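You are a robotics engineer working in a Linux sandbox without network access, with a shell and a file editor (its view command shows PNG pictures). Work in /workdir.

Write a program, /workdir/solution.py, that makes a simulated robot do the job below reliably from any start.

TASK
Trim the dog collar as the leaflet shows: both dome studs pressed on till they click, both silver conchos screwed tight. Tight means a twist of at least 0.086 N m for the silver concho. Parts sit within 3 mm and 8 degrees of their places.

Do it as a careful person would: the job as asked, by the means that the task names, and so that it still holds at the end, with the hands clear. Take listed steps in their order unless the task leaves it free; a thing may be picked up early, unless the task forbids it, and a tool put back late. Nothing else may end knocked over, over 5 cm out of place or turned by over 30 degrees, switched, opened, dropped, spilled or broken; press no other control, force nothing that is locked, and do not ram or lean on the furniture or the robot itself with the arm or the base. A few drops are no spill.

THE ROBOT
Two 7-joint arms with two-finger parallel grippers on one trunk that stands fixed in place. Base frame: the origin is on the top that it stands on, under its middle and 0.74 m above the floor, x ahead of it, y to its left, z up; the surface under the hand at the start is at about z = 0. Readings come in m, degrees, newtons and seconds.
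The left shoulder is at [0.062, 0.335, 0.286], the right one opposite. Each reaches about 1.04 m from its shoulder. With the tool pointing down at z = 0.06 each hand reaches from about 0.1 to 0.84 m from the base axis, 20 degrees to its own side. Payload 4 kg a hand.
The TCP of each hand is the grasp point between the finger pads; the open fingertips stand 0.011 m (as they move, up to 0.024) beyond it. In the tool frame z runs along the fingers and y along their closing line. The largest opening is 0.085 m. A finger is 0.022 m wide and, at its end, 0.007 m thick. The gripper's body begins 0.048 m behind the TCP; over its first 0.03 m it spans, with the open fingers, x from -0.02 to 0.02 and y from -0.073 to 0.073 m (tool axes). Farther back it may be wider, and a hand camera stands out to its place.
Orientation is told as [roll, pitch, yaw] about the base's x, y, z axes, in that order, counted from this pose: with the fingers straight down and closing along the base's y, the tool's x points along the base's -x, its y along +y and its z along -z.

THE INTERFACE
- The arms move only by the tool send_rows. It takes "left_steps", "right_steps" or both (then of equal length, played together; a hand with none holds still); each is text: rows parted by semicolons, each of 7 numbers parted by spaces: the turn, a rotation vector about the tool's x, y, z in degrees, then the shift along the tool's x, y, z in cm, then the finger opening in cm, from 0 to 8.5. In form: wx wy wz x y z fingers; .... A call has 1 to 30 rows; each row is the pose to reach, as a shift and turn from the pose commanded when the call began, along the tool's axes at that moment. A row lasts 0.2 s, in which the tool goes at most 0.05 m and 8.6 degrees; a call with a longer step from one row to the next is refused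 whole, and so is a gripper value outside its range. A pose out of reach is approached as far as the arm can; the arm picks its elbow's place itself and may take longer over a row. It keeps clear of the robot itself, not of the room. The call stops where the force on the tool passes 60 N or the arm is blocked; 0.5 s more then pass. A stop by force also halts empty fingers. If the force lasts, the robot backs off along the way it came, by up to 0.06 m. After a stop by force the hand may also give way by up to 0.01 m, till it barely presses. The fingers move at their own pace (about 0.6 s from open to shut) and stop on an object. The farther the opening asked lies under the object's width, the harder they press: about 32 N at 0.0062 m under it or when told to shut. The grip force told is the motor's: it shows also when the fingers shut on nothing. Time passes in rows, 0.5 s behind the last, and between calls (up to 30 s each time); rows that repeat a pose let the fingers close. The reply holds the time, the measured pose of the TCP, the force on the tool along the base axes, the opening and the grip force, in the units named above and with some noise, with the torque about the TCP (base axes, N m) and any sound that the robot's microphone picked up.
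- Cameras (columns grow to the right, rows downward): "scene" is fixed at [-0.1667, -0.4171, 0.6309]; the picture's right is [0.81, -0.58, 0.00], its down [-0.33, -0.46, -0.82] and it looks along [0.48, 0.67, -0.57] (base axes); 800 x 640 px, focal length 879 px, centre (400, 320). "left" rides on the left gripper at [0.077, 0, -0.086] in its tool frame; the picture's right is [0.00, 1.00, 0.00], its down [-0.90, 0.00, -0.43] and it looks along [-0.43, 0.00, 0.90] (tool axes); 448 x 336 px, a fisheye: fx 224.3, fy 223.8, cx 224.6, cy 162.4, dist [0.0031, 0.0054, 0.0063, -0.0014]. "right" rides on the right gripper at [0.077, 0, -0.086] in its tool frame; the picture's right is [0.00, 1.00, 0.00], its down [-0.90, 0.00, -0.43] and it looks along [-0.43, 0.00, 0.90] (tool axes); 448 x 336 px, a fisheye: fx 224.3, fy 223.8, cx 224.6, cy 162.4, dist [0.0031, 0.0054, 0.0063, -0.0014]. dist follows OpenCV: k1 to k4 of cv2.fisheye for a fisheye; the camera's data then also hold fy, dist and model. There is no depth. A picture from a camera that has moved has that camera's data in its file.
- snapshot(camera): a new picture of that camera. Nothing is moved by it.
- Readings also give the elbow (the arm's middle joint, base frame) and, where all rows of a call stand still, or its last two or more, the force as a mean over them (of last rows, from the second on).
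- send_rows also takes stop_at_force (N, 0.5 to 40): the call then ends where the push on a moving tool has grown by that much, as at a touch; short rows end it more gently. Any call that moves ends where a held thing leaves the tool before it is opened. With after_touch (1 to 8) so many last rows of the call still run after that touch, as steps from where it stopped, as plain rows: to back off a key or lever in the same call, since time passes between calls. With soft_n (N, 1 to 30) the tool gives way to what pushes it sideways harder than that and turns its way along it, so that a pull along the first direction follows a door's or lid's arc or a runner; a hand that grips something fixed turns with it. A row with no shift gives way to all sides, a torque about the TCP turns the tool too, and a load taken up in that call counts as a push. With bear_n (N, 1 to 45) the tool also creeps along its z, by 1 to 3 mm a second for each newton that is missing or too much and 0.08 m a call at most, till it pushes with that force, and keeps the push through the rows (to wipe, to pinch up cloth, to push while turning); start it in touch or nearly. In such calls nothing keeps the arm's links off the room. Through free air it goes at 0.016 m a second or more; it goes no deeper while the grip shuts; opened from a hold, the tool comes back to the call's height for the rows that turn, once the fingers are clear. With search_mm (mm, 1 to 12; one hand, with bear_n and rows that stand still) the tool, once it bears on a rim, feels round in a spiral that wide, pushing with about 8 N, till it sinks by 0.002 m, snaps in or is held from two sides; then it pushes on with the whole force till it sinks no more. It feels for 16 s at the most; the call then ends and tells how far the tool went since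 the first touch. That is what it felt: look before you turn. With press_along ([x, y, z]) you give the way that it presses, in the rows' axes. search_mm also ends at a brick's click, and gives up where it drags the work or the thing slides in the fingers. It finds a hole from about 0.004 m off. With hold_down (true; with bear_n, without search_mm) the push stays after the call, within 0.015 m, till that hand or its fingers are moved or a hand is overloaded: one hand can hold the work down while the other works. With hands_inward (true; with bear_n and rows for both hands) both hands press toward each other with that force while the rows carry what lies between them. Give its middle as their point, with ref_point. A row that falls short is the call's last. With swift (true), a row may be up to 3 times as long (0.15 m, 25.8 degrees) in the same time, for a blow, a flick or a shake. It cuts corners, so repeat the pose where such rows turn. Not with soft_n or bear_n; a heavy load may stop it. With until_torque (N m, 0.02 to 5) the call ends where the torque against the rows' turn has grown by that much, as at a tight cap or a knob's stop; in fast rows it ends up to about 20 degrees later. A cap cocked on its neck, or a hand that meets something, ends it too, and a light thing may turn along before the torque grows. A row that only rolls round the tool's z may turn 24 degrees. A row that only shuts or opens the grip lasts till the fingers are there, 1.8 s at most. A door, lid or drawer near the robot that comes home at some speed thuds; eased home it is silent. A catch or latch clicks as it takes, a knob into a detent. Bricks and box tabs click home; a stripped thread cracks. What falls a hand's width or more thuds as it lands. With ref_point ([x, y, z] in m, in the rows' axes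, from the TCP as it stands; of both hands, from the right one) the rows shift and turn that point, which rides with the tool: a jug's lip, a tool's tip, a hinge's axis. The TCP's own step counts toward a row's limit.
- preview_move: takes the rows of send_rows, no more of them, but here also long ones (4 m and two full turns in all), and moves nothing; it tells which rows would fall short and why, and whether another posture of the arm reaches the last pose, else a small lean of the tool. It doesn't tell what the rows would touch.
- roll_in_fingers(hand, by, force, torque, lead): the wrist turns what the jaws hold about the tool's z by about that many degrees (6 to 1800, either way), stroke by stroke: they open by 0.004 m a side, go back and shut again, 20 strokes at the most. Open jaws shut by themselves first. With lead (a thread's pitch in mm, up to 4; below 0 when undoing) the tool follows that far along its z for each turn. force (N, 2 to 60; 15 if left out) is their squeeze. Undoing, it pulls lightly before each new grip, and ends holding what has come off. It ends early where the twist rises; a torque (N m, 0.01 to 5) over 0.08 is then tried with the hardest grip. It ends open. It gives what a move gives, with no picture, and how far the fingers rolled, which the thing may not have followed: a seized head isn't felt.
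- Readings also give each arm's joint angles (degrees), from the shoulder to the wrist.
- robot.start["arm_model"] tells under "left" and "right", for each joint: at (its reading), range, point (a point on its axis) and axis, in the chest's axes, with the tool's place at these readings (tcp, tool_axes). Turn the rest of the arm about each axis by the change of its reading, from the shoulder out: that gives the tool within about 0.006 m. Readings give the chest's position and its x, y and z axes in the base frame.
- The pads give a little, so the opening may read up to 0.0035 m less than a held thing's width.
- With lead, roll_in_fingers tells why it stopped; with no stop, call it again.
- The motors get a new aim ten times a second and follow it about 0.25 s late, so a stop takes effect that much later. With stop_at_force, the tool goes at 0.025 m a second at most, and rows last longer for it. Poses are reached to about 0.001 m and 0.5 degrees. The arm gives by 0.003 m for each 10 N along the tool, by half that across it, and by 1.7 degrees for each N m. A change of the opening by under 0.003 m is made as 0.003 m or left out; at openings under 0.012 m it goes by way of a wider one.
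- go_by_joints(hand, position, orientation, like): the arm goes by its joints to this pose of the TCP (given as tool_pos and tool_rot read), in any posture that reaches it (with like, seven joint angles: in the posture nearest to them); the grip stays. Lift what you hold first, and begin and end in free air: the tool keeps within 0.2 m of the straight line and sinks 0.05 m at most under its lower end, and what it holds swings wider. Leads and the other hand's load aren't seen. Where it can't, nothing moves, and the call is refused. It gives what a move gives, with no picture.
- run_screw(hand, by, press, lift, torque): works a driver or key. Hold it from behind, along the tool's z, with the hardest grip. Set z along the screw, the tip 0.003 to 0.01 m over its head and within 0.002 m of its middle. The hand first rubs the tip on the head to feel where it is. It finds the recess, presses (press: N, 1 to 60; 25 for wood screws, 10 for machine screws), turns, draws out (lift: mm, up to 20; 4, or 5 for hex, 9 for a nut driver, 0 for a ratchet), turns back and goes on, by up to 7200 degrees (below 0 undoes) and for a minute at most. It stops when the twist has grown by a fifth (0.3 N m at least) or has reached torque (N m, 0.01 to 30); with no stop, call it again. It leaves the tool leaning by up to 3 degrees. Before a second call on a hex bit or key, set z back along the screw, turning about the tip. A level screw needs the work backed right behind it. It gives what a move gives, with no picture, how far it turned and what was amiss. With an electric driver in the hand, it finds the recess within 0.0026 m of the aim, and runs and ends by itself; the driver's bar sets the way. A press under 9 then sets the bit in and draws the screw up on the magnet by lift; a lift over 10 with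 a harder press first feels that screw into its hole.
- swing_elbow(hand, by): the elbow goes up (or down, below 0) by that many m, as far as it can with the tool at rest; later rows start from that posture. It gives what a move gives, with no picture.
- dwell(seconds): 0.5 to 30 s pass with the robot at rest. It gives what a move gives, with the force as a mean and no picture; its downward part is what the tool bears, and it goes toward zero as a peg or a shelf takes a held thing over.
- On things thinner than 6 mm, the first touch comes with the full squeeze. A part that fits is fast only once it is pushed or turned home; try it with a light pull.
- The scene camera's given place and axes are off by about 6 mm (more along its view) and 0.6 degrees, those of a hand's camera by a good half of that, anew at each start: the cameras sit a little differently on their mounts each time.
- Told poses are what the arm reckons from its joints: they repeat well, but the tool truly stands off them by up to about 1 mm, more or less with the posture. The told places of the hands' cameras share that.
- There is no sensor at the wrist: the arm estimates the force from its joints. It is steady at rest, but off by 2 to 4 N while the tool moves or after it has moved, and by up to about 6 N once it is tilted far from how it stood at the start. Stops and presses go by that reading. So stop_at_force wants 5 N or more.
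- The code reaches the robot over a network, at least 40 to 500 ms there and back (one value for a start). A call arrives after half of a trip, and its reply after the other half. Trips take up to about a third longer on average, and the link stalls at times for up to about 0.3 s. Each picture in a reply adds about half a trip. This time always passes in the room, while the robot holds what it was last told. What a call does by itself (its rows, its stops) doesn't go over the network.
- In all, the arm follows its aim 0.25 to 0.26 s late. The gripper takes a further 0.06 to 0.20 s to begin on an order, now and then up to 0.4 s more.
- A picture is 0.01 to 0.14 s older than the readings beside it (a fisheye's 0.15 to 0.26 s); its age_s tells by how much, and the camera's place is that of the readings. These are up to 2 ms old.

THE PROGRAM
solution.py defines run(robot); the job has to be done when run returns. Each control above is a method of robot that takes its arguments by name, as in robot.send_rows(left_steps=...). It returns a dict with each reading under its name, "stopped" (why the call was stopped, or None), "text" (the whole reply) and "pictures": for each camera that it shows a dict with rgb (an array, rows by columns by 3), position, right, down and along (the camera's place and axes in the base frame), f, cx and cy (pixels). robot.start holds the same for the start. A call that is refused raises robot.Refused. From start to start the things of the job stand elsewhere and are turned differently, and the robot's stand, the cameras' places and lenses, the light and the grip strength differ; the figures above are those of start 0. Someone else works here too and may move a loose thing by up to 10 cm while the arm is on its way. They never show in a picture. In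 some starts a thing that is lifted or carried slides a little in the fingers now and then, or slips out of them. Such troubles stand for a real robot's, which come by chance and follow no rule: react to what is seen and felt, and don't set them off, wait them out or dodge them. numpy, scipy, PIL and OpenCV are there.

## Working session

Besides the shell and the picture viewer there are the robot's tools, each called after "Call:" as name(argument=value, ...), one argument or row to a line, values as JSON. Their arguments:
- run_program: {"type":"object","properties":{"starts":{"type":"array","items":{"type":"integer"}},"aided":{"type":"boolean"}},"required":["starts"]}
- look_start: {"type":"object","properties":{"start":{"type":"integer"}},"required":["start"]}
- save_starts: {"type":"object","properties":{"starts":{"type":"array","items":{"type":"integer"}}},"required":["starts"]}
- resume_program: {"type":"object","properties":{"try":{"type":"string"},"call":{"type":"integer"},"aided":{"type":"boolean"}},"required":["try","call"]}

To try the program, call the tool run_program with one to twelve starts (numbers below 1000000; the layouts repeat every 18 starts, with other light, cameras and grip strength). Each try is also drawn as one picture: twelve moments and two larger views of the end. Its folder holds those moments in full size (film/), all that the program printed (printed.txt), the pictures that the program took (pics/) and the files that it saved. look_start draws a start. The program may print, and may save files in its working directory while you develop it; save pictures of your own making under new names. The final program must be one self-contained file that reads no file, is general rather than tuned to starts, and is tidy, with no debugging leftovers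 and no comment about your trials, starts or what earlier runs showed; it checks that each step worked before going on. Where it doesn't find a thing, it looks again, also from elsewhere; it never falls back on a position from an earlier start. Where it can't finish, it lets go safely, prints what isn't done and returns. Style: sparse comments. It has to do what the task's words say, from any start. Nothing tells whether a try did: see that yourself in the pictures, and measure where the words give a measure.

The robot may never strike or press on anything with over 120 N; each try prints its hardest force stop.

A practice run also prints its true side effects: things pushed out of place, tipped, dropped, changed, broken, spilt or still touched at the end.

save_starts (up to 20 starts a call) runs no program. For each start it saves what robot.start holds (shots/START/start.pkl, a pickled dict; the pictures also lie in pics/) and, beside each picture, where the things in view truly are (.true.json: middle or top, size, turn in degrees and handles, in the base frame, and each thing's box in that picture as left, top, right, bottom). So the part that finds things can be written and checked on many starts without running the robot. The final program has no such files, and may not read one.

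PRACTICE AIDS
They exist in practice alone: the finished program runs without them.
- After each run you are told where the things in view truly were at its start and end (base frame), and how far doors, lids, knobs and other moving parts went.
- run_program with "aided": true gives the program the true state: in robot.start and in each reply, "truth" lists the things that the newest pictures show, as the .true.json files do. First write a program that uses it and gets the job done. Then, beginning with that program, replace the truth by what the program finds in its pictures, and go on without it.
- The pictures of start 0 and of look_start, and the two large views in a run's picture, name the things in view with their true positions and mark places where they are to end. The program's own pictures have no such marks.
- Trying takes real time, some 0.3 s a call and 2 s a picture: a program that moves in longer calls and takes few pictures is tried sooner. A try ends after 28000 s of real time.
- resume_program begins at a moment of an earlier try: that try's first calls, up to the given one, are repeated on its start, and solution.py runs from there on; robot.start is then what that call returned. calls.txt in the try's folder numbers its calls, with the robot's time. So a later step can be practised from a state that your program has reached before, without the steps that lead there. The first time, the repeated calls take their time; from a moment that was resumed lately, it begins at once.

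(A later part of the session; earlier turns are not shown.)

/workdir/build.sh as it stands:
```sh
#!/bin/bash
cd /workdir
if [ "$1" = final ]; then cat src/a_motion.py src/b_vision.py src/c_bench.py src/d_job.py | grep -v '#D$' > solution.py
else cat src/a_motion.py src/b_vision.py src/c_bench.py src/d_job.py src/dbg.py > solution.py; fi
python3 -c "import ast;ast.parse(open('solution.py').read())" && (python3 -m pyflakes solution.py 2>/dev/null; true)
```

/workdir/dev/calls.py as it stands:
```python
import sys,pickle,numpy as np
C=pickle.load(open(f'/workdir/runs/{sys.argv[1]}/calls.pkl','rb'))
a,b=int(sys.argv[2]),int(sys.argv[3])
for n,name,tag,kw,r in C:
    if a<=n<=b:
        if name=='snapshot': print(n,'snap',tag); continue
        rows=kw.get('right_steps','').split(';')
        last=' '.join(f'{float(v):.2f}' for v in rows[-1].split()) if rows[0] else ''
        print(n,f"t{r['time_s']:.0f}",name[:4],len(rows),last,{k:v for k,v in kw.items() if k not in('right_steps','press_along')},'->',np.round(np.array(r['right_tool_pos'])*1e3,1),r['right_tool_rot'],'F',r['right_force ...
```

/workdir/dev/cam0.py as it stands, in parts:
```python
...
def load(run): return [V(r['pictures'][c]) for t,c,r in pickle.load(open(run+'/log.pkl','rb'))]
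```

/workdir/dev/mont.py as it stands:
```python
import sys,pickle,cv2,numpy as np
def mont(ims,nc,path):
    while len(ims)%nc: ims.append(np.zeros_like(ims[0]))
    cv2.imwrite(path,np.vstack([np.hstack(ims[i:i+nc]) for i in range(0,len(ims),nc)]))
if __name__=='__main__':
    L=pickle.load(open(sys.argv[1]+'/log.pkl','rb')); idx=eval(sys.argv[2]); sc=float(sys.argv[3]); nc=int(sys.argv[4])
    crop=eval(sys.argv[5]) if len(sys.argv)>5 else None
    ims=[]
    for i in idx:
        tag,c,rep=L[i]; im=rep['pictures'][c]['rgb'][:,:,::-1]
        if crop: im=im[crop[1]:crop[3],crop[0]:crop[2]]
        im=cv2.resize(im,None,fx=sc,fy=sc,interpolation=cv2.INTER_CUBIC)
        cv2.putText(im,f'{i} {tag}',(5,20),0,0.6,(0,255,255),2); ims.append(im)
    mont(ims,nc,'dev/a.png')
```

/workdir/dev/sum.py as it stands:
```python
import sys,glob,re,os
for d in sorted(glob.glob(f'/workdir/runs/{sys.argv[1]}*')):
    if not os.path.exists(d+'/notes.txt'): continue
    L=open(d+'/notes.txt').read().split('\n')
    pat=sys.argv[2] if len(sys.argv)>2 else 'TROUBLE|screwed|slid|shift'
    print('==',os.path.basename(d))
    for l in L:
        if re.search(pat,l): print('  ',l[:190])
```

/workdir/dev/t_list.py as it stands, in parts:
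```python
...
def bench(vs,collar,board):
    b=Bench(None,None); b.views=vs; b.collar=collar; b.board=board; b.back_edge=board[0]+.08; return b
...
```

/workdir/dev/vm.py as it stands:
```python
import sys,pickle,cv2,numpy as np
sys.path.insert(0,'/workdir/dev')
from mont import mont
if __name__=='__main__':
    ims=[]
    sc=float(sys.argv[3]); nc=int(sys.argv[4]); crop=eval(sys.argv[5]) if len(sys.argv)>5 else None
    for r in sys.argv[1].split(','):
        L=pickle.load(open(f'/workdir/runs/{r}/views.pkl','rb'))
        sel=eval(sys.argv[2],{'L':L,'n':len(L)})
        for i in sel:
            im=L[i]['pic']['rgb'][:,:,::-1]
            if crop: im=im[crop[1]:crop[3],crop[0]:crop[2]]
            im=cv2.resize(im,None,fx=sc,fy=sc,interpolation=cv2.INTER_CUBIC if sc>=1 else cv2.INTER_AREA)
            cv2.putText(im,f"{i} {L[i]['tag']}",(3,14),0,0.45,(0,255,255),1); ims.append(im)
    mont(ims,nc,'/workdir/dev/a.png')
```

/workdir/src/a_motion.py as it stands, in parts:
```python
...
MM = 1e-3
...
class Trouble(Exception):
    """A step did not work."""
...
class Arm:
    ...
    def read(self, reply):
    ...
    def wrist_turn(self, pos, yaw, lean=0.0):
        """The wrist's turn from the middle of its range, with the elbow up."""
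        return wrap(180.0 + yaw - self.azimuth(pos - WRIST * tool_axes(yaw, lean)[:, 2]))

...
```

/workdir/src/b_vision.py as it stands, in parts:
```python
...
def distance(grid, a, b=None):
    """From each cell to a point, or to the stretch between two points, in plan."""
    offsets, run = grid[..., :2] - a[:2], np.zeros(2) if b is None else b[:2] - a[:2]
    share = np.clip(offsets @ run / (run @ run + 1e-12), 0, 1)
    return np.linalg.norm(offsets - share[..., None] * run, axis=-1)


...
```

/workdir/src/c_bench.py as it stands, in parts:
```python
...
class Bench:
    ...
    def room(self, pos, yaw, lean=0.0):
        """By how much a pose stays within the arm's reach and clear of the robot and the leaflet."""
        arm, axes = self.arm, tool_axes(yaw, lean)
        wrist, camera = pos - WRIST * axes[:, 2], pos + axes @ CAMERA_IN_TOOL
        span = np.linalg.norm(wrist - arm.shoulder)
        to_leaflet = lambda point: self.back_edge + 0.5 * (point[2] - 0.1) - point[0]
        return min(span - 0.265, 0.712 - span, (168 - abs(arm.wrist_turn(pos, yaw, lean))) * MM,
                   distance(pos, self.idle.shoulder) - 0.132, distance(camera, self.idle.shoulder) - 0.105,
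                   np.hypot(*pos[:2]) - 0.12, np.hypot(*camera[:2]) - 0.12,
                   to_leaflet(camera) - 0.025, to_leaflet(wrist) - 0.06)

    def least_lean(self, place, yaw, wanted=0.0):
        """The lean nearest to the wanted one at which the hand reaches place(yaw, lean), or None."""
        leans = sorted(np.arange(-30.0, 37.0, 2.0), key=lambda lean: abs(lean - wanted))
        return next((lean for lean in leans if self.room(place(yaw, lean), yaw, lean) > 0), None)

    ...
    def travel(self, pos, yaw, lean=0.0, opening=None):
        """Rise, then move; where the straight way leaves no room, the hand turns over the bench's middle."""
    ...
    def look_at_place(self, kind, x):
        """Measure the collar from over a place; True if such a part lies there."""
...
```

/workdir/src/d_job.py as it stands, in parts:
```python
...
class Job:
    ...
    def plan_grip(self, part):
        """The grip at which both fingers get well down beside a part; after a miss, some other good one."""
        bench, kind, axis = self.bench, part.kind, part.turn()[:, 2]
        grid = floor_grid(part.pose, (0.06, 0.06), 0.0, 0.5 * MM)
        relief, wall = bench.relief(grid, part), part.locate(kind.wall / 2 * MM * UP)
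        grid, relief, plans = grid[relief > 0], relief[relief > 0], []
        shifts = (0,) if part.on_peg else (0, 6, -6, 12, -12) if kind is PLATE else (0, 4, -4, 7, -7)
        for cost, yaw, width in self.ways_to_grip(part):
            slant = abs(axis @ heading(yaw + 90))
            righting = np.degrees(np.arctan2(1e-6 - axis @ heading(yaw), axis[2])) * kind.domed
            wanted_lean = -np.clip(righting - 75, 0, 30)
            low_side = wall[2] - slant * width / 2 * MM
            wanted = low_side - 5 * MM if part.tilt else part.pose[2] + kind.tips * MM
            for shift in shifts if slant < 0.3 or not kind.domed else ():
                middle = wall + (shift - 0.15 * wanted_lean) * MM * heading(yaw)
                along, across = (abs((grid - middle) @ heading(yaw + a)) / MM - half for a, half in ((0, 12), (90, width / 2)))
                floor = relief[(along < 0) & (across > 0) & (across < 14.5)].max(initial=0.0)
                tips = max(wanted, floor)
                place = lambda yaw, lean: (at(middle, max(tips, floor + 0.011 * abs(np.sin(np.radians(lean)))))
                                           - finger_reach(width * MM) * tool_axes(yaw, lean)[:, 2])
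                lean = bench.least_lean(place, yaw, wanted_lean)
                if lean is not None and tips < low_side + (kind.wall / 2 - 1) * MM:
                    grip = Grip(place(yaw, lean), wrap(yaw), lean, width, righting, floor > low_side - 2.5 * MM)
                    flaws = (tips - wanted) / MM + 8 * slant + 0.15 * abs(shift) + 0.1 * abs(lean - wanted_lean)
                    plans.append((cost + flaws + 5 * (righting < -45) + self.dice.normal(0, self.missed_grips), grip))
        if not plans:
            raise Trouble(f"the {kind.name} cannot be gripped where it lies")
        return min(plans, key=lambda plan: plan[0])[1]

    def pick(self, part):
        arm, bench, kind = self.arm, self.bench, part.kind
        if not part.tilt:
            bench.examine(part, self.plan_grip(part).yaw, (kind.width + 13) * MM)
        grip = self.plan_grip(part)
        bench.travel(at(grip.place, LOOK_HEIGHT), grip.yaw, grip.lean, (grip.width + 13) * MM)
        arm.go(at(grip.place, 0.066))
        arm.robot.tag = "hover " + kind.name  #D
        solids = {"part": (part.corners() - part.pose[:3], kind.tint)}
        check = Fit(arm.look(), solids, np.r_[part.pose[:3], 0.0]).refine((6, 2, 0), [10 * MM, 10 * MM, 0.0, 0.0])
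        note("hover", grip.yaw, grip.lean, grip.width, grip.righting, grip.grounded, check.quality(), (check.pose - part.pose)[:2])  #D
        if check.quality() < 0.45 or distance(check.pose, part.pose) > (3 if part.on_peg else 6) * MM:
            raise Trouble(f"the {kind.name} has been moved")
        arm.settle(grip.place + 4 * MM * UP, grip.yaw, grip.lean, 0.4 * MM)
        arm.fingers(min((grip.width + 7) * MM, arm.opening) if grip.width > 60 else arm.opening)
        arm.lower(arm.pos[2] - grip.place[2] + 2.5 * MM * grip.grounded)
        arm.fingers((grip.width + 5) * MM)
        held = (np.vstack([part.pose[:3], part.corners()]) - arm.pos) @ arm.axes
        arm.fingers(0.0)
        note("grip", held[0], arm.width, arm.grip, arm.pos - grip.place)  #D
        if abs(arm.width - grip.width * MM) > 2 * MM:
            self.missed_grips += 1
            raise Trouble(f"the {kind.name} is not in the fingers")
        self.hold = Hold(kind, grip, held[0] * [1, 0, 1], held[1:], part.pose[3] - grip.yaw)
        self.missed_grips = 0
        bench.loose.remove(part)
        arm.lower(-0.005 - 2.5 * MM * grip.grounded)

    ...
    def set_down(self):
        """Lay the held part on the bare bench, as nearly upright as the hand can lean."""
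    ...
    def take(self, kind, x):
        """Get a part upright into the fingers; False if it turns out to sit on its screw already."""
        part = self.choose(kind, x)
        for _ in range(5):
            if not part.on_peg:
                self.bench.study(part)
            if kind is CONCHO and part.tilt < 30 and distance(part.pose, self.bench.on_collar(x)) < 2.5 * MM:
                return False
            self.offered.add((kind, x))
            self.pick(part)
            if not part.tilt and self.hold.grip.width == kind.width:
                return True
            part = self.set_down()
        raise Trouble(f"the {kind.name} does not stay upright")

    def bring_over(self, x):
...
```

Call:
run_program(
  starts=[10,11,12],
  aided=true,
)

```text
start 10: the program ran to its end; ended at 1821 s after 1032 calls; force stops 0; side effects: none; picture: runs/034_start10/film.png
truly, at the start (base frame, m): dog collar middle [0.237, 0.083, 0.006], turned -73.0 degrees; brass plate middle [0.376, 0.191, 0.018], turned -91.0 degrees; leather rosette middle [0.379, 0.386, 0.019], turned -91.0 degrees; leather rosette middle [0.374, 0.058, 0.019], turned -91.0 degrees; silver concho middle [0.378, 0.321, 0.022], turned 89.0 degrees; dome stud middle [0.377, 0.268, 0.022], turned 89.0 degrees; silver concho middle [0.373, -0.004, 0.022], turned 89.0 degrees; dome stud middle [0.375, 0.114, 0.022], turned 89.0 degrees; collar leaflet middle [0.559, 0.205, 0.133], turned -92.0 degrees; peg board middle [0.376, 0.194, 0.01], turned -91.0 degrees; leather ring middle [0.33, -0.24, 0.006], turned -90.0 degrees; leather ring middle [0.26, -0.24, 0.006], turned -90.0 degrees; maul head middle [0.42, -0.295, 0.031], turned -90.0 degrees
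truly, at the end (base frame, m): dog collar middle [0.237, 0.085, 0.006], turned -74.0 degrees; brass plate middle [0.238, 0.082, 0.006], turned -74.0 degrees; leather rosette middle [0.216, 0.155, 0.007], turned -73.0 degrees; leather rosette middle [0.26, 0.008, 0.007], turned -53.0 degrees; silver concho middle [0.217, 0.154, 0.018], turned -152.0 degrees; dome stud middle [0.231, 0.107, 0.013], turned -177.0 degrees; silver concho middle [0.26, 0.009, 0.018], turned 41.0 degrees; dome stud middle [0.246, 0.056, 0.013], turned 151.0 degrees; peg board middle [0.375, 0.196, 0.01], turned -90.0 degrees; collar leaflet middle [0.559, 0.205, 0.133], turned -92.0 degrees; leather ring middle [0.26, -0.24, 0.006], turned -90.0 degrees
Looking again: injected
Looking again: the plate does not lie on its seat
Looking again: injected
Looking again: injected
Looking again: injected
Looking again: the rosette does not lie on its seat
Looking again: the rosette does not go onto its post
Looking again: injected
Looking again: injected
Looking again: injected
Looking again: the concho is not in the fingers
The collar is trimmed.

start 11: the program ran to its end; ended at 644 s after 337 calls; force stops 0; side effects: none; picture: runs/034_start11/film.png
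truly, at the start (base frame, m): dog collar middle [0.289, 0.07, 0.006], turned 79.0 degrees; brass plate middle [0.408, 0.054, 0.018], turned -90.0 degrees; leather rosette middle [0.407, 0.249, 0.019], turned -90.0 degrees; leather rosette middle [0.408, -0.079, 0.019], turned -90.0 degrees; silver concho middle [0.408, 0.184, 0.022], turned 90.0 degrees; dome stud middle [0.408, 0.131, 0.022], turned 90.0 degrees; silver concho middle [0.408, -0.141, 0.022], turned 90.0 degrees; dome stud middle [0.408, -0.023, 0.022], turned 90.0 degrees; collar leaflet middle [0.585, 0.145, 0.133], turned -82.0 degrees; maul head middle [0.42, -0.295, 0.031], turned -90.0 degrees; peg board middle [0.408, 0.056, 0.01], turned -90.0 degrees; leather ring middle [0.33, -0.24, 0.006], turned -90.0 degrees; leather ring middle [0.26, -0.24, 0.006], turned -90.0 degrees; leather ring middle [0.33, -0.31, 0.006], turned -90.0 degrees; leather ring middle [0.26, -0.31, 0.006], turned -90.0 degrees; maul leaflet middle [0.619, -0.45, 0.133], turned -90.0 degrees
truly, at the end (base frame, m): dog collar middle [0.29, 0.07, 0.006], turned 79.0 degrees; brass plate middle [0.291, 0.073, 0.006], turned 79.0 degrees; leather rosette middle [0.407, 0.249, 0.019], turned -90.0 degrees; leather rosette middle [0.407, -0.079, 0.019], turned -90.0 degrees; silver concho middle [0.407, 0.184, 0.022], turned 90.0 degrees; dome stud middle [0.237, 0.209, 0.005], turned -6.0 degrees; silver concho middle [0.407, -0.141, 0.022], turned 90.0 degrees; dome stud middle [0.407, -0.023, 0.022], turned 90.0 degrees; peg board middle [0.407, 0.056, 0.01], turned -90.0 degrees; collar leaflet middle [0.585, 0.145, 0.133], turned -82.0 degrees
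Looking again: injected
Looking again: injected
Looking again: the stud has slid in the fingers
Looking again: the stud is not where it seemed to be
Looking again: the right arm fell short (out of reach)
Looking again: the right arm fell short (out of reach)
Not done: stud, stud, rosette, rosette, concho, concho

start 12: the program ran to its end; ended at 1000 s after 586 calls; force stops 0; side effects: none; picture: runs/034_start12/film.png
truly, at the start (base frame, m): dog collar middle [0.19, 0.097, 0.006], turned -79.0 degrees; brass plate middle [0.332, 0.11, 0.018], turned -93.0 degrees; leather rosette middle [0.341, 0.305, 0.019], turned -93.0 degrees; leather rosette middle [0.325, -0.023, 0.019], turned -93.0 degrees; silver concho middle [0.338, 0.24, 0.022], turned 87.0 degrees; dome stud middle [0.336, 0.187, 0.022], turned 87.0 degrees; silver concho middle [0.322, -0.085, 0.022], turned 87.0 degrees; dome stud middle [0.328, 0.033, 0.022], turned 87.0 degrees; collar leaflet middle [0.501, -0.006, 0.133], turned -94.0 degrees; peg board middle [0.332, 0.113, 0.01], turned -93.0 degrees; maul head middle [0.32, -0.295, 0.031], turned -90.0 degrees; leather ring middle [0.23, -0.24, 0.006], turned -90.0 degrees
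truly, at the end (base frame, m): dog collar middle [0.187, 0.099, 0.006], turned -79.0 degrees; brass plate middle [0.188, 0.096, 0.006], turned -79.0 degrees; leather rosette middle [0.174, 0.17, 0.007], turned -81.0 degrees; leather rosette middle [0.203, 0.021, 0.007], turned -80.0 degrees; silver concho middle [0.173, 0.17, 0.018], turned -39.0 degrees; dome stud middle [0.183, 0.122, 0.013], turned 161.0 degrees; silver concho middle [0.202, 0.021, 0.018], turned 86.0 degrees; dome stud middle [0.193, 0.069, 0.013], turned -169.0 degrees; peg board middle [0.332, 0.112, 0.01], turned -93.0 degrees; collar leaflet middle [0.501, -0.006, 0.133], turned -94.0 degrees
Looking again: injected
Looking again: injected
Looking again: injected
Looking again: injected
Looking again: injected
The collar is trimmed.
```

```bash
cd /workdir; grep -E "TROUBLE|study|set down|INJECT|FITTED|seek|hover|top |detour|over |home|probe|grip" runs/034_start11/notes.txt | cut -c1-190
```

```text
#36 v12 t74 hover 90.03 0.0000 22.00 0.0000 False 0.98 [0.24 1.1]
#42 v12 t83 grip [0.28 0.14 21.1] 0.0220 42.00 [0.29 0.15 -0.6]
#47 v12 t90 INJECT ('plate', 0.0) 0.23 0 [379.0 56.0 27.4]
#49 v12 t93 TROUBLE injected
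#74 v22 t141 seek plate 0.93 [379.5 55.7 14.4 -90.0]
#84 v27 t162 study plate 4 0.98 0.45 [379.7 56.3 9.9 -89.0] 5 187 TRUE[0.35 -0.3 9] y-90 tilt0
#89 v28 t179 hover 91.00 0.0000 22.00 0.0000 True 1.00 [0.16 0.26]
#97 v28 t192 grip [0.16 2.01 22.6] 0.0220 41.80 [1.35 0.3 0.4]
#104 v29 t203 set down [337.6 -1.79 0] 91.00 0.0000 [338.0 -1 3.61] 0.0017 0.0017
#116 v33 t229 study plate 4 0.94 0.48 [339.0 -0.6 -0.05 -89.0] 0 0 TRUE[-0.96 -0.4 0] y-89 tilt0
#123 v35 t248 hover 90.83 0.0000 22.00 0.0000 True 1.00 [-0.01 0.09]
#130 v35 t260 grip [0.52 0.12 24.0] 0.0220 41.70 [0.61 0.84 -0.1]
#135 v36 t270 over 0.94 0.22 TRUE[0.36 0.15 0.6] y79 tilt0
#138 v36 t276 probe plate [-0.03 0.07] depth -0.30 [-2.1 -2.3 5.4] []
#142 v36 t284 probe plate [-0.95 0.05] depth 4.00 [-0.4 -0.8 -1.8] []
#151 v37 t300 home plate -0.52
#152 v37 t303 FITTED plate 0.0000 TRUE[0.04 -0.58 5] y79 tilt0
#159 v40 t310 hover -89.95 0.0000 13.00 0.0001 False 0.94 [0.51 -0.05]
#165 v40 t320 grip [0.07 0.08 25.7] 0.0128 41.90 [-0.04 0.03 0.23]
#171 v40 t330 INJECT ('stud', 27.0) 0.69 50 [328.1 108.9 44.8]
#173 v40 t334 TROUBLE injected
#197 v50 t376 seek stud 0.82 [328.5 109.8 7 -90.0]
#207 v55 t396 study stud 4 0.91 0.51 [328.7 109.4 4.9 -90.0] 0 0 TRUE[0.3 -1.44 0] y90 tilt54
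#213 v57 t406 hover -15.15 0.0000 13.00 0.0001 False 1.00 [2.7 -1.24]
#219 v57 t416 grip [-0.21 0.15 25.7] 0.0140 42.20 [-0.28 -0.03 0.13]
#223 v58 t423 over 1.00 -3.14 TRUE[-0.01 -0.18 -0] y0 tilt51
#223 v58 t423 TROUBLE the stud has slid in the fingers
#229 v59 t432 set down [234.7 110.3 0] -65.00 0.0000 [235.1 110.8 1.2] 0.0021 0.0012
#253 v69 t476 seek stud 0.75 [234.0 108.3 7 -90.0]
#263 v74 t496 study stud 4 0.78 0.21 [234.8 108.1 19.1 -90.0] 0 0 TRUE[2.2 100.9 0] y-6 tilt180
#263 v74 t496 TROUBLE the stud is not where it seemed to be
#287 v84 t541 seek stud 0.76 [237.0 208.9 7 -90.0]
#297 v89 t561 study stud 4 0.92 0.58 [237.6 209.3 0.7 -90.0] 180 0 TRUE[-0.6 -0.26 0] y-6 tilt180
#299 v89 t568 TROUBLE the right arm fell short (out of reach)
#322 v99 t608 seek stud 0.84 [237.0 208.8 7 -90.0]
#332 v104 t629 study stud 4 0.91 0.58 [237.6 209.4 -0.1 -90.0] 180 0 TRUE[-0.6 -0.4 0] y-6 tilt180
#334 v104 t636 TROUBLE the right arm fell short (out of reach)
```

```bash
cd /workdir && grep -E "TROUBLE|study|set down|INJECT|FITTED|seek|hover|top |detour|over |home|probe|grip" runs/034_start10/notes.txt | cut -c1-170
```

```text
#35 v12 t66 hover -91.09 0.0000 22.00 0.0000 False 1.00 [0.12 -0.51]
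#44 v12 t80 grip [-0.57 0.21 21.5] 0.0221 33.60 [-0.16 0.49 -0.22]
#49 v12 t88 INJECT ('plate', 0.0) 1.00 0 [237.6 82.2 33.9]
#51 v12 t91 TROUBLE injected
#75 v22 t132 seek plate 0.96 [238.5 82.1 14.4 -70.0]
#80 v23 t144 home plate 6.72
#81 v23 t147 TROUBLE the plate does not lie on its seat
#104 v33 t186 seek plate 0.96 [238.5 82.0 14.4 -70.0]
#114 v38 t204 study plate 4 1.00 0.47 [237.9 82.2 11.2 -74.0] 0 0 TRUE[0.1 -0.22 12.0] y-74 tilt0
#120 v40 t217 hover -74.06 0.0000 22.00 0.0000 False 1.00 [0.32 -0.36]
#126 v40 t226 grip [-0.49 0.04 21.4] 0.0221 33.30 [-0.13 0.48 -0.32]
#130 v41 t230 over 0.79 -0.28 TRUE[-0.56 -0.28 0.9] y-73 tilt0
#133 v41 t236 probe plate [0.16 -0.08] depth 3.90 [0.3 0 -2.1] []
#142 v42 t252 home plate -0.34
#143 v42 t255 FITTED plate 0.0000 TRUE[-0.21 -0.54 5] y-73 tilt0
#150 v45 t262 hover -90.99 0.0000 13.00 0.0001 False 1.00 [-0.18 0.94]
#156 v45 t271 grip [-0.4 -0.34 25.5] 0.0129 34.00 [0.35 0.3 0.01]
#161 v45 t278 INJECT ('stud', 27.0) 1.00 0 [251.7 60.8 24.6]
#163 v45 t281 TROUBLE injected
#187 v55 t322 seek stud 0.69 [322.5 55.1 7 -90.0]
#197 v60 t340 study stud 4 0.76 0.54 [322.5 54.6 2 -90.0] 90 277 TRUE[0.5 -0.61 -1] y5 tilt90
#202 v61 t355 hover 97.00 -16.00 13.00 90.00 False 1.00 [0.23 -1.04]
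#208 v61 t364 grip [8.59 0.09 23.5] 0.0125 34.10 [0.2 0.23 0.14]
#216 v62 t381 set down [299.8 94.6 0] -65.00 55.00 [299.8 94.6 17.8] 0.0010 0.0010
#227 v66 t402 study stud 4 0.80 0.55 [303.8 87.6 0.35 -251.3] 0 0 TRUE[0.15 -0.59 0] y134 tilt0
#233 v68 t414 hover -91.00 0.0000 13.00 0.0001 False 1.00 [-0.3 -0.47]
#239 v68 t423 grip [-0.73 -0.4 25.4] 0.0125 34.30 [0.51 0.63 -0.19]
#243 v69 t428 over 1.00 -0.97 TRUE[-0.27 -0.02 -0.2] y151 tilt0
#246 v69 t433 probe stud [-0 0.25] depth 3.80 [0 0.4 -1] []
#254 v70 t448 home stud 0.68
#258 v70 t455 home stud -0.14
#259 v70 t458 FITTED stud 27.00 TRUE[0.27 -0.51 7] y151 tilt0
#269 v75 t473 study stud 4 0.90 0.45 [377.7 268.9 17.8 -91.0] 0 0 TRUE[-0.73 -0.95 17.0] y89 tilt0
#275 v77 t484 hover -91.00 0.0000 13.00 0.0001 False 1.00 [-0.21 1.04]
#282 v77 t496 grip [0.17 -0.03 26.1] 0.0129 34.40 [-0.07 -0.17 0.61]
#287 v77 t504 INJECT ('stud', -27.0) 0.94 0 [235.1 121.0 32.8]
#289 v77 t506 TROUBLE injected
#313 v87 t547 seek stud 0.82 [226.5 154.1 7 -90.0]
#323 v92 t566 study stud 4 0.89 0.51 [226.1 154.7 5.3 -90.0] 0 0 TRUE[-0.1 -0.69 5] y92 tilt0
#330 v94 t580 hover -166.00 0.0000 13.00 0.0001 False 1.00 [-0.49 -0.18]
#336 v94 t588 grip [0.15 -0.08 25.5] 0.0129 34.10 [-0.12 -0.11 0.01]
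#340 v95 t595 over 0.92 -0.19 TRUE[0.22 -0.74 -0.5] y-176 tilt0
#343 v95 t601 probe stud [0.02 -0.11] depth 0.30 [-1.7 -0.2 3] ['heard: snap']
#347 v95 t608 probe stud [-0.99 0.11] depth 2.90 [0.2 0.4 -0.6] ['heard: snap']
#355 v96 t622 home stud 0.86
#359 v96 t630 home stud -0.14
#360 v96 t632 FITTED stud -27.00 TRUE[-0.89 -0.86 7] y-177 tilt0
#367 v99 t640 hover -91.00 0.0000 36.00 0.0000 False 1.00 [0.35 0.15]
#373 v99 t649 grip [0.39 0.04 20.1] 0.0363 34.10 [-0.08 -0.39 -0.49]
#378 v99 t657 INJECT ('rosette', 76.0) 1.00 0 [258.9 11.4 34.9]
#380 v99 t659 TROUBLE injected
#404 v109 t701 seek rosette 0.91 [258.0 13.1 16.0 -90.0]
#409 v110 t712 home rosette 8.10
#410 v110 t715 TROUBLE the rosette does not lie on its seat
#433 v120 t754 seek rosette 0.90 [256.5 14.5 16.0 -90.0]
#443 v125 t772 study rosette 4 0.94 0.43 [256.7 13.5 10.3 -90.0] 22 135 TRUE[-0.65 -0.55 1] y-94 tilt23
#447 v126 t780 hover -45.98 0.0000 36.00 0.0000 False 0.99 [0.25 0.15]
#453 v126 t789 grip [-0.25 -0.03 21.0] 0.0353 33.50 [-0.15 0.25 0.78]
#460 v127 t799 set down [180.9 55.4 0] -46.00 0.0000 [181.9 55.2 7.45] 0.0050 0.0013
#471 v131 t818 study rosette 4 0.91 0.37 [182.0 55.7 0.8 -90.0] 5 255 TRUE[-0.05 -0.65 0] y-89 tilt0
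#477 v133 t828 hover -90.98 0.0000 36.00 0.0000 True 0.99 [0.08 -0.06]
#485 v133 t846 grip [-0.72 0.09 22.6] 0.0363 32.10 [-0.48 0.43 0.01]
#489 v134 t851 over 1.01 1.21 TRUE[0.19 -0.28 1] y-71 tilt0
#492 v134 t857 probe rosette [0.14 -0.09] depth 0.10 [-0.8 0 5.6] ['heard: snap']
#497 v134 t866 probe rosette [-1.23 -0.08] depth -0.0013 [-0.2 -0.6 4.6] ['heard: snap']
#502 v134 t875 probe rosette [1.37 -0.02] depth 0.60 [0.5 0 1.9] ['heard: snap']
#509 v134 t888 probe rosette [0.03 0.93] depth 0.20 [-1 -1.3 2.6] ['heard: snap']
#513 v134 t895 probe rosette [0.08 -0.94] depth 0.50 [0.4 -1.3 3.5] ['heard: snap']
#517 v134 t902 probe rosette [-2.17 0.24] depth -0.0001 [0.3 -0.2 4.7] ['heard: snap']
#521 v134 t910 probe rosette [1.94 0.17] depth 1.40 [-0.3 -1 2.9] ['heard: snap']
#525 v134 t917 probe rosette [-1.21 1.59] depth 0.40 [-0.1 -0.9 6.1] ['heard: snap']
#529 v134 t924 probe rosette [1.36 -1.7] depth 1.30 [-0.7 -0.3 2.3] ['heard: snap']
#533 v134 t931 probe rosette [1.37 1.66] depth 1.30 [0.5 -0.3 3.1] ['heard: snap']
#539 v134 t942 probe rosette [-1.1 -1.52] depth 0.60 [-1.3 -0.4 5.5] ['heard: snap']
#540 v134 t944 TROUBLE the rosette does not go onto its post
#546 v135 t952 set down [304.6 62.2 0] -72.80 0.0000 [304.7 62.3 1.9] 0.0011 0.0011
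#570 v145 t996 seek rosette 0.90 [304.5 62.7 6 -90.0]
#580 v150 t1014 study rosette 4 0.91 0.37 [304.5 62.2 0.35 -90.0] 0 0 TRUE[-0.5 -0.21 0] y-70 tilt0
#586 v152 t1026 hover -90.98 0.0000 36.00 0.0000 True 1.00 [0.1 0.12]
#593 v152 t1037 grip [-0.18 -1.11 22.8] 0.0356 32.70 [-0.29 0.68 0.01]
#597 v153 t1043 over 0.88 -0.56 TRUE[-0.98 -1.3 0.51] y-53 tilt0
#601 v153 t1050 probe rosette [-0.01 0.05] depth 2.90 [0.6 0.7 -2.2] ['heard: snap']
#610 v154 t1066 home rosette -0.28
#611 v154 t1069 FITTED rosette 76.00 TRUE[-0.47 -0.18 5] y-53 tilt0
#615 v156 t1074 detour -0.0307
#620 v157 t1085 study rosette 2 0.91 0.43 [380.2 387.4 15.8 -91.0] 5 330 TRUE[-1.2 -1.43 17.0] y-91 tilt0
#621 v157 t1089 detour -0.0360
#629 v159 t1103 hover -105.98 14.00 36.00 0.0000 False 1.00 [-0.41 -0.13]
#636 v159 t1114 grip [0.58 0.19 20.0] 0.0353 33.90 [-1.12 -0.32 -0.39]
#641 v159 t1122 INJECT ('rosette', -76.0) 0.13 0 [359.2 353.5 37.4]
#643 v159 t1125 TROUBLE injected
#667 v169 t1166 seek rosette 0.90 [355.5 350.6 16.0 -90.0]
#673 v172 t1177 detour -0.0391
#681 v174 t1193 study rosette 4 0.92 0.41 [358.7 353.6 8.65 -90.0] 5 105 TRUE[-0.7 -0.57 9] y-91 tilt0
#682 v174 t1197 detour -0.0314
#688 v175 t1209 hover -75.97 10.00 36.00 0.0000 False 1.00 [0.56 0.05]
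#696 v175 t1221 grip [-0.46 -0.34 24.7] 0.0353 33.70 [0.42 0.66 1.36]
#704 v176 t1233 set down [310.9 315.6 0] -76.00 10.00 [311.2 315.7 1.87] 0.0013 0.0005
#715 v180 t1253 study rosette 4 0.91 0.37 [310.8 315.3 0.35 -90.0] 0 0 TRUE[0.2 -0.28 0] y-91 tilt0
#721 v182 t1264 hover -90.97 0.0000 36.00 0.0000 True 0.97 [-0.24 -0.12]
#727 v182 t1273 grip [-0.73 0.24 22.8] 0.0363 33.20 [-0.72 1.23 0.01]
#731 v183 t1280 over 0.98 -0.0699 TRUE[-0.95 -0.73 0.5] y-74 tilt0
#734 v183 t1286 probe rosette [0.18 0.07] depth 3.00 [0 1.2 -1.9] ['heard: snap']
#743 v184 t1302 home rosette -0.11
#744 v184 t1305 FITTED rosette -76.00 TRUE[-0.58 -1.27 5] y-74 tilt0
#751 v187 t1313 hover -90.97 0.0000 22.50 0.0001 False 0.95 [-0.04 -2.12]
#758 v187 t1323 grip [-0.08 0.04 24.6] 0.0228 33.90 [-0.17 -0.05 -0.59]
#763 v187 t1330 INJECT ('concho', 76.0) 0.28 0 [338.3 -0.62 23.5]
#765 v187 t1333 TROUBLE injected
#789 v197 t1375 seek concho 1.40 [339.0 -5.82 12.0 -90.0]
#799 v202 t1393 study concho 4 0.66 0.40 [335.8 -2.32 6.15 -90.0] 33 173 TRUE[0.25 -0.68 -1] y83 tilt34
#803 v203 t1402 hover -7.00 0.0000 22.50 33.00 True 0.89 [0.47 -0.39]
#810 v203 t1413 grip [1.78 -1.02 26.8] 0.0228 33.80 [0.21 0.81 0.81]
#817 v204 t1425 set down [303.5 76.1 0] -65.00 33.00 [303.8 76.1 6.55] 0.0016 0.0016
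#828 v208 t1446 study concho 4 0.63 0.39 [305.5 75.0 0.75 -147.9] 0 0 TRUE[-0.54 -0.04 0] y26 tilt0
#834 v210 t1458 hover -90.59 0.0000 22.50 0.0001 False 0.92 [-0.43 -1.64]
#840 v210 t1467 grip [-0.08 -0.51 25.1] 0.0228 34.10 [0.6 0.03 -0.09]
#844 v211 t1472 over 0.92 -1.70 TRUE[-0.85 -0.64 0.3] y42 tilt0
#848 v211 t1479 probe concho [-0.32 -0.07] depth 1.00 [1.1 0.4 3.4] ['heard: snap']
#856 v212 t1494 top 3.26
#856 v212 t1494 FITTED concho 76.00 TRUE[-0.19 -0.83 12.0] y41 tilt0
#865 v216 t1508 detour -0.0224
#871 v217 t1521 study concho 4 0.26 0.50 [376.5 323.8 18.3 -90.6] 0 0 TRUE[-0.46 -0.78 17.0] y89 tilt0
#877 v219 t1537 hover -90.59 4.00 22.50 0.0001 False 1.00 [-0.71 -1.19]
#883 v219 t1546 grip [-0.23 0.08 24.2] 0.0228 33.90 [-0.11 0.2 -0.94]
#888 v219 t1555 INJECT ('concho', -76.0) 1.00 0 [220.2 155.0 24.8]
#890 v219 t1558 TROUBLE injected
#914 v229 t1599 seek concho 1.11 [219.0 150.2 12.0 -90.0]
#924 v234 t1618 study concho 4 0.19 0.45 [223.1 153.9 13.6 -90.0] 0 0 TRUE[-0.1 0.09 8] y89 tilt17
#930 v236 t1634 hover -90.54 0.0000 22.50 0.0001 False 0.82 [-0.27 -0.32]
#936 v236 t1643 grip [-0.54 0.57 25.0] 0.0000 26.30 [0.43 0.45 0.61]
#936 v236 t1643 TROUBLE the concho is not in the fingers
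#960 v246 t1686 seek concho 0.96 [238.5 156.0 12.0 -90.0]
#970 v251 t1704 study concho 4 0.47 0.36 [244.3 158.5 4.95 -90.0] 28 0 TRUE[-0.35 -0.53 -1] y76 tilt26
#975 v252 t1718 hover -180.00 0.0000 22.50 28.00 False 0.98 [0.2 -0.36]
#981 v252 t1727 grip [-2.75 -0.27 24.0] 0.0221 33.70 [0.09 -0.23 0.11]
#988 v253 t1740 set down [274.3 172.9 0] -65.00 28.00 [274.5 172.9 5.86] 0.0016 0.0016
#999 v257 t1761 study concho 4 0.54 0.40 [275.1 171.0 -0.05 25.2] 0 0 TRUE[-0.13 -0.02 0] y-170 tilt0
#1005 v259 t1773 hover -90.55 0.0000 22.50 0.0001 False 0.90 [-0.09 -0.56]
#1011 v259 t1782 grip [0.21 -0.21 25.1] 0.0224 33.80 [0.07 -0.3 0.01]
#1015 v260 t1787 over 0.72 0.0970 TRUE[-0.9 -0.34 0.5] y-153 tilt0
#1020 v260 t1796 probe concho [-0.06 -0.04] depth 0.60 [-0.3 -1.4 4.6] ['heard: snap']
#1028 v261 t1811 top 3.14
#1028 v261 t1811 FITTED concho -76.00 TRUE[-0.05 -1.2 12.0] y-152 tilt0
```

```bash
cd /workdir && python3 dev/calls.py 034_start11 295 301 | cut -c1-260; python3 - <<'E'
import pickle
C=pickle.load(open('/workdir/runs/034_start11/calls.pkl','rb'))
for n,name,tag,kw,r in C:
    if n in (296,298,299): print(n, r.get('right_joint angles'), r.get('right_elbow'), r['text'][:600])
E
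python3 dev/vm.py 034_start11 "[52,53,54,55,56,57]" 1 3
```

```text
295 snap study stud
296 t561 send 15 0.24 0.02 -100.10 -3.52 -2.94 -0.01 5.00 {} -> [215.5 189.7  57.4] [-0.1, -0.1, 40.3] F [-1.6, -1.5, -3.4] Tz 0.11 w 0.0504 
297 snap study stud
298 t565 send 7 0.00 0.00 0.00 -0.00 -0.00 -3.41 5.00 {} -> [215.7 190.   91.7] [-0.1, -0.1, 40.2] F [0.0, -0.8, -2.7] Tz -0.08 w 0.0504 
299 t568 send 15 26.21 -21.73 97.76 -3.09 0.83 0.01 2.60 {} -> [229.7 210.1  91.1] [-0.4, -23.7, -39.5] F [-2.1, -1.6, -0.2] Tz 0.3 w 0.0264 
300 t570 send 2 0.00 0.00 0.00 -0.03 -0.00 -0.06 2.60 {} -> [229.7 210.2  92.4] [-0.3, -23.7, -39.4] F [-2.8, -1.8, -0.5] Tz 0.29 w 0.0264 
301 t571 send 2 0.00 0.00 0.00 -0.05 0.01 -0.12 3.44 {} -> [229.8 210.8  93.6] [-0.4, -23.7, -39.4] F [-1.0, -2.6, -1.3] Tz 0.09 w 0.0344 
296 [50.7, 54.9, -42.6, 83.5, 41.0, 57.7, 116.8] [0.2821, -0.0701, 0.5309] time_s: 561.2
left_tool_pos: [0.5201, 0.3354, 0.7199]
left_tool_rot: [0.3, 59.9, 180.0]
left_force: [1.1, -1.3, -0.7]
left_torque: [0.05, -0.25, 0.16]
left_gripper_width: 0.0853
left_grip_force: 0.2
left_joint angles: [-18.3, -9.4, -10.6, 65.5, -8.8, 64.2, 6.3]
left_elbow: [-0.008, 0.3129, 0.7009]
right_tool_pos: [0.2155, 0.1897, 0.0574]
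right_tool_rot: [-0.1, -0.1, 40.3]
right_force: [-1.6, -1.5, -3.4]
right_torque: [0.39, -0.11, 0.11]
right_gripper_width: 0.0504
right_grip_force: 0.0
right_joint angles: [50.7, 54.9, -42.6, 83.5, 41.0, 57.7, 116.8]
right_elbow: [0.2821, -0.0701, 0.5309]
right
298 [50.0, 52.2, -44.3, 81.9, 39.0, 61.7, 118.3] [0.2769, -0.082, 0.5469] time_s: 565.2
left_tool_pos: [0.5201, 0.3354, 0.7199]
left_tool_rot: [0.3, 59.9, 180.0]
left_force: [1.1, -1.3, -0.8]
left_torque: [0.06, -0.25, 0.17]
left_gripper_width: 0.0853
left_grip_force: 0.1
left_joint angles: [-18.3, -9.4, -10.6, 65.5, -8.8, 64.2, 6.3]
left_elbow: [-0.008, 0.3129, 0.7009]
right_tool_pos: [0.2157, 0.19, 0.0917]
right_tool_rot: [-0.1, -0.1, 40.2]
right_force: [0.0, -0.8, -2.7]
right_torque: [0.25, 0.08, -0.08]
right_gripper_width: 0.0504
right_grip_force: 0.0
right_joint angles: [50.0, 52.2, -44.3, 81.9, 39.0, 61.7, 118.3]
right_elbow: [0.2769, -0.082, 0.5469]
right joi
299 [76.3, 57.0, -15.3, 61.8, 32.1, 79.7, 43.2] [0.1491, 0.0111, 0.516] time_s: 568.4
left_tool_pos: [0.5201, 0.3354, 0.7198]
left_tool_rot: [0.3, 59.9, 180.0]
left_force: [1.0, -1.3, -0.8]
left_torque: [0.05, -0.26, 0.16]
left_gripper_width: 0.0853
left_grip_force: 0.1
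left_joint angles: [-18.3, -9.4, -10.6, 65.5, -8.8, 64.2, 6.3]
left_elbow: [-0.008, 0.3129, 0.7009]
right_tool_pos: [0.2297, 0.2101, 0.0911]
right_tool_rot: [-0.4, -23.7, -39.5]
right_force: [-2.1, -1.6, -0.2]
right_torque: [0.22, -0.32, 0.3]
right_gripper_width: 0.0264
right_grip_force: 0.0
right_joint angles: [76.3, 57.0, -15.3, 61.8, 32.1, 79.7, 43.2]
right_elbow: [0.1491, 0.0111, 0.516]
right h
```

View /workdir/dev/a.png

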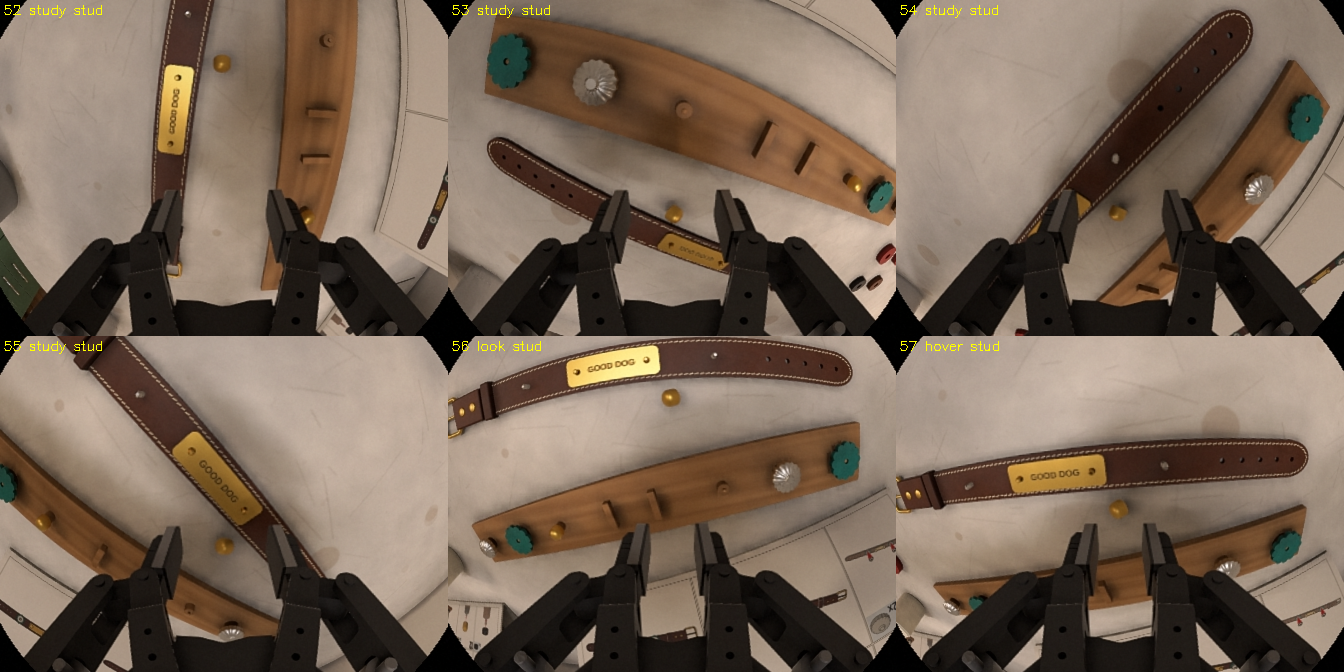

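```bash
cd /workdir && python3 - <<'E'
p='src/c_bench.py'; s=open(p).read()
old=s[s.index("        return min(span - 0.265"):s.index("    def least_lean")]
new='''        to_robot = lambda point, radius: min(distance(point, self.idle.shoulder) - radius, np.hypot(*point[:2]) - 0.12)
        return min(span - 0.265, 0.712 - span, (168 - abs(arm.wrist_turn(pos, yaw, lean))) * MM,
                   to_robot(pos, 0.132), to_robot(camera, 0.105), to_robot(wrist, 0.125),
                   to_leaflet(camera) - 0.025, to_leaflet(wrist) - 0.06)

'''
s=s.replace(old,new); open(p,'w').write(s)
p='src/d_job.py'; s=open(p).read()
s=s.replace('''        grip = self.plan_grip(part)
        bench.travel(''','''        grip = self.plan_grip(part)
        self.missed_grips += 1
        bench.travel(''')
s=s.replace('''            self.missed_grips += 1
            raise Trouble(f"the {kind.name} is not in the fingers")''','''            raise Trouble(f"the {kind.name} is not in the fingers")''')
s=s.replace("self.dice.normal(0, self.missed_grips)","self.dice.normal(0, 0.6 * self.missed_grips)")
s=s.replace('''            part = self.set_down()
''','''            part = self.set_down()
            self.bench.look_at_place(kind, x)
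''')
open(p,'w').write(s)
E
./build.sh; grep -hE "stroke" runs/028_start7/notes.txt | sed -n 14,34p | cut -c1-170; python3 dev/sum.py 02 screwed
```

```text
#341 v39 t569 stroke -0.23 120 g20 F4 TRUE[0.71 1.58 9] y-153 tilt0 1] y97 tilt0 ['heard: snap']
#344 v39 t576 stroke -0.01 120 g20 F6 TRUE[-0.29 0.58 9] y88 tilt0 1] y97 tilt0 ['heard: snap']
#347 v39 t584 stroke 0.04 120 g20 F3 TRUE[-0.29 1.58 9] y-33 tilt0 1] y97 tilt0 ['heard: snap']
#350 v39 t591 stroke -0.04 120 g20 F5 TRUE[-0.29 1.58 8] y-152 tilt0 1] y97 tilt0 ['heard: snap']
#353 v39 t598 stroke 0.19 30 g19 F3 TRUE[-0.29 0.58 8] y-169 tilt0 1] y97 tilt0 ['heard: snap']
#356 v39 t604 stroke -0.16 36 g20 F3 TRUE[0.71 1.58 8] y-173 tilt0 1] y97 tilt0 ['heard: snap']
#359 v39 t611 stroke 0.03 42 g20 F4 TRUE[-0.29 0.58 8] y-177 tilt0 1] y97 tilt0 ['heard: snap']
#362 v39 t616 stroke -0.07 48 g19 F3 TRUE[-0.29 0.58 8] y177 tilt0 1] y97 tilt0 ['heard: snap']
#365 v39 t623 stroke 0.04 54 g20 F6 TRUE[-0.29 0.58 8] y172 tilt0 1] y97 tilt0 ['heard: snap']
#368 v39 t628 stroke -0.15 30 g20 F5 TRUE[-0.29 0.58 8] y172 tilt0 1] y97 tilt0 ['heard: snap']
#371 v39 t635 stroke 0.19 36 g18 F4 TRUE[-0.29 0.58 8] y170 tilt0 1] y97 tilt0 ['heard: snap']
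#374 v39 t641 stroke 0.04 42 g18 F3 TRUE[-0.29 0.58 8] y169 tilt0 1] y96 tilt0 ['heard: snap']
#377 v39 t648 stroke 0.02 48 g21 F4 TRUE[-0.29 0.58 8] y166 tilt0 1] y96 tilt0 ['heard: snap']
#380 v39 t654 stroke 0.30 54 g21 F5 TRUE[-0.29 0.58 8] y164 tilt0 1] y96 tilt0 ['heard: snap']
#383 v39 t660 stroke 0.15 30 g34 F4 TRUE[-0.29 0.58 8] y163 tilt0 1] y96 tilt0 ['heard: snap']
#419 v44 t712 stroke -0.04 120 g18 F6 TRUE[0.01 0.73 12.0] y-13 tilt0 1] y95 tilt0 ['heard: snap']
#422 v44 t720 stroke 0.02 120 g20 F8 TRUE[0.01 1.73 12.0] y-132 tilt0 1] y95 tilt0 ['heard: snap']
#425 v44 t728 stroke -0.04 120 g20 F9 TRUE[0.01 0.73 12.0] y109 tilt0 1] y95 tilt0 ['heard: snap']
#428 v44 t735 stroke 0.15 120 g20 F6 TRUE[1.01 1.73 12.0] y-11 tilt0 1] y95 tilt0 ['heard: snap']
#431 v44 t742 stroke -0.08 120 g20 F8 TRUE[0.01 1.73 11.0] y-131 tilt0 1] y95 tilt0 ['heard: snap']
#434 v44 t751 stroke 0.05 120 g20 F6 TRUE[0.01 0.73 11.0] y109 tilt0 1] y95 tilt0 ['heard: snap']
== 020_start0
== 020_start6
== 021_start0
== 021_start6
== 022_start0
== 023_start0
== 024_start0
   #366 v50 t632 screwed 1001.81 [0.05, 0.04] [0.18, 0.1, 0.14, 0.12, 0.28, 0.08, 0.04]
   #429 v55 t743 screwed 310.56 [] [0.16, 0.11, 0.16, 0.01, 0.31, 0.15, 0.22]
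== 025_start0
== 026_start2
== 026_start3
   #317 v39 t579 screwed 2112.04 0.24
== 026_start4
   #409 v63 t706 screwed 2165.91 0.17
   #646 v81 t1117 screwed 2128.36 0.16
== 026_start5
   #343 v39 t553 screwed 2173.38 0.25
   #474 v44 t787 screwed 2089.74 0.15
== 027_start1
   #302 v39 t619 screwed [0.11, 0.16, 0.38, 0.26, 0.17]
   #401 v44 t861 screwed [0.34, 0.08, 0.16, 0.25, 0.25]
== 027_start16
== 027_start2
== 027_start3
   #292 v39 t561 screwed [0.02, 0.19, 0.28, 0.06, 0.11]
   #419 v44 t852 screwed [0.09, 0.11, 0.12, 0.09, 0.14, 0.04, -0.05, -0.05, 0.14, 0.27, 0.1, 0.07, 0.08]
== 028_start16
   #295 v40 t542 screwed [0.04, 0.07, 0.07, 0.1, 0.04, 0.09, 0.17, 0.33]
   #397 v45 t776 screwed [-0.05, 0.12, 0.11, 0.13, 0.21, 0.19]
== 028_start2
   #283 v39 t550 screwed [0.24, 0.2, 0.14, 0.16, 0.08]
   #384 v44 t790 screwed [0.37, 0.17, 0.26, 0.17, 0.25]
== 028_start6
   #352 v39 t634 screwed [0.2, 0.24, 0.13, 0.11, 0.0]
== 028_start7
   #384 v39 t662 screwed [0.19, -0.16, 0.03, -0.07, 0.04, -0.15, 0.19, 0.04, 0.02, 0.3, 0.15]
   #486 v44 t872 screwed [0.36, 0.2, -0.04, 0.27, 0.23]
== 029_start13
   #337 v61 t645 screwed [0.19, 0.34, 0.07, 0.19, 0.16]
   #451 v66 t908 screwed [0.06, 0.2, 0.07, -0.02, 0.07, 0.04, 0.13, -0.08, 0.19, 0.33, 0.25]
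== 029_start6
```

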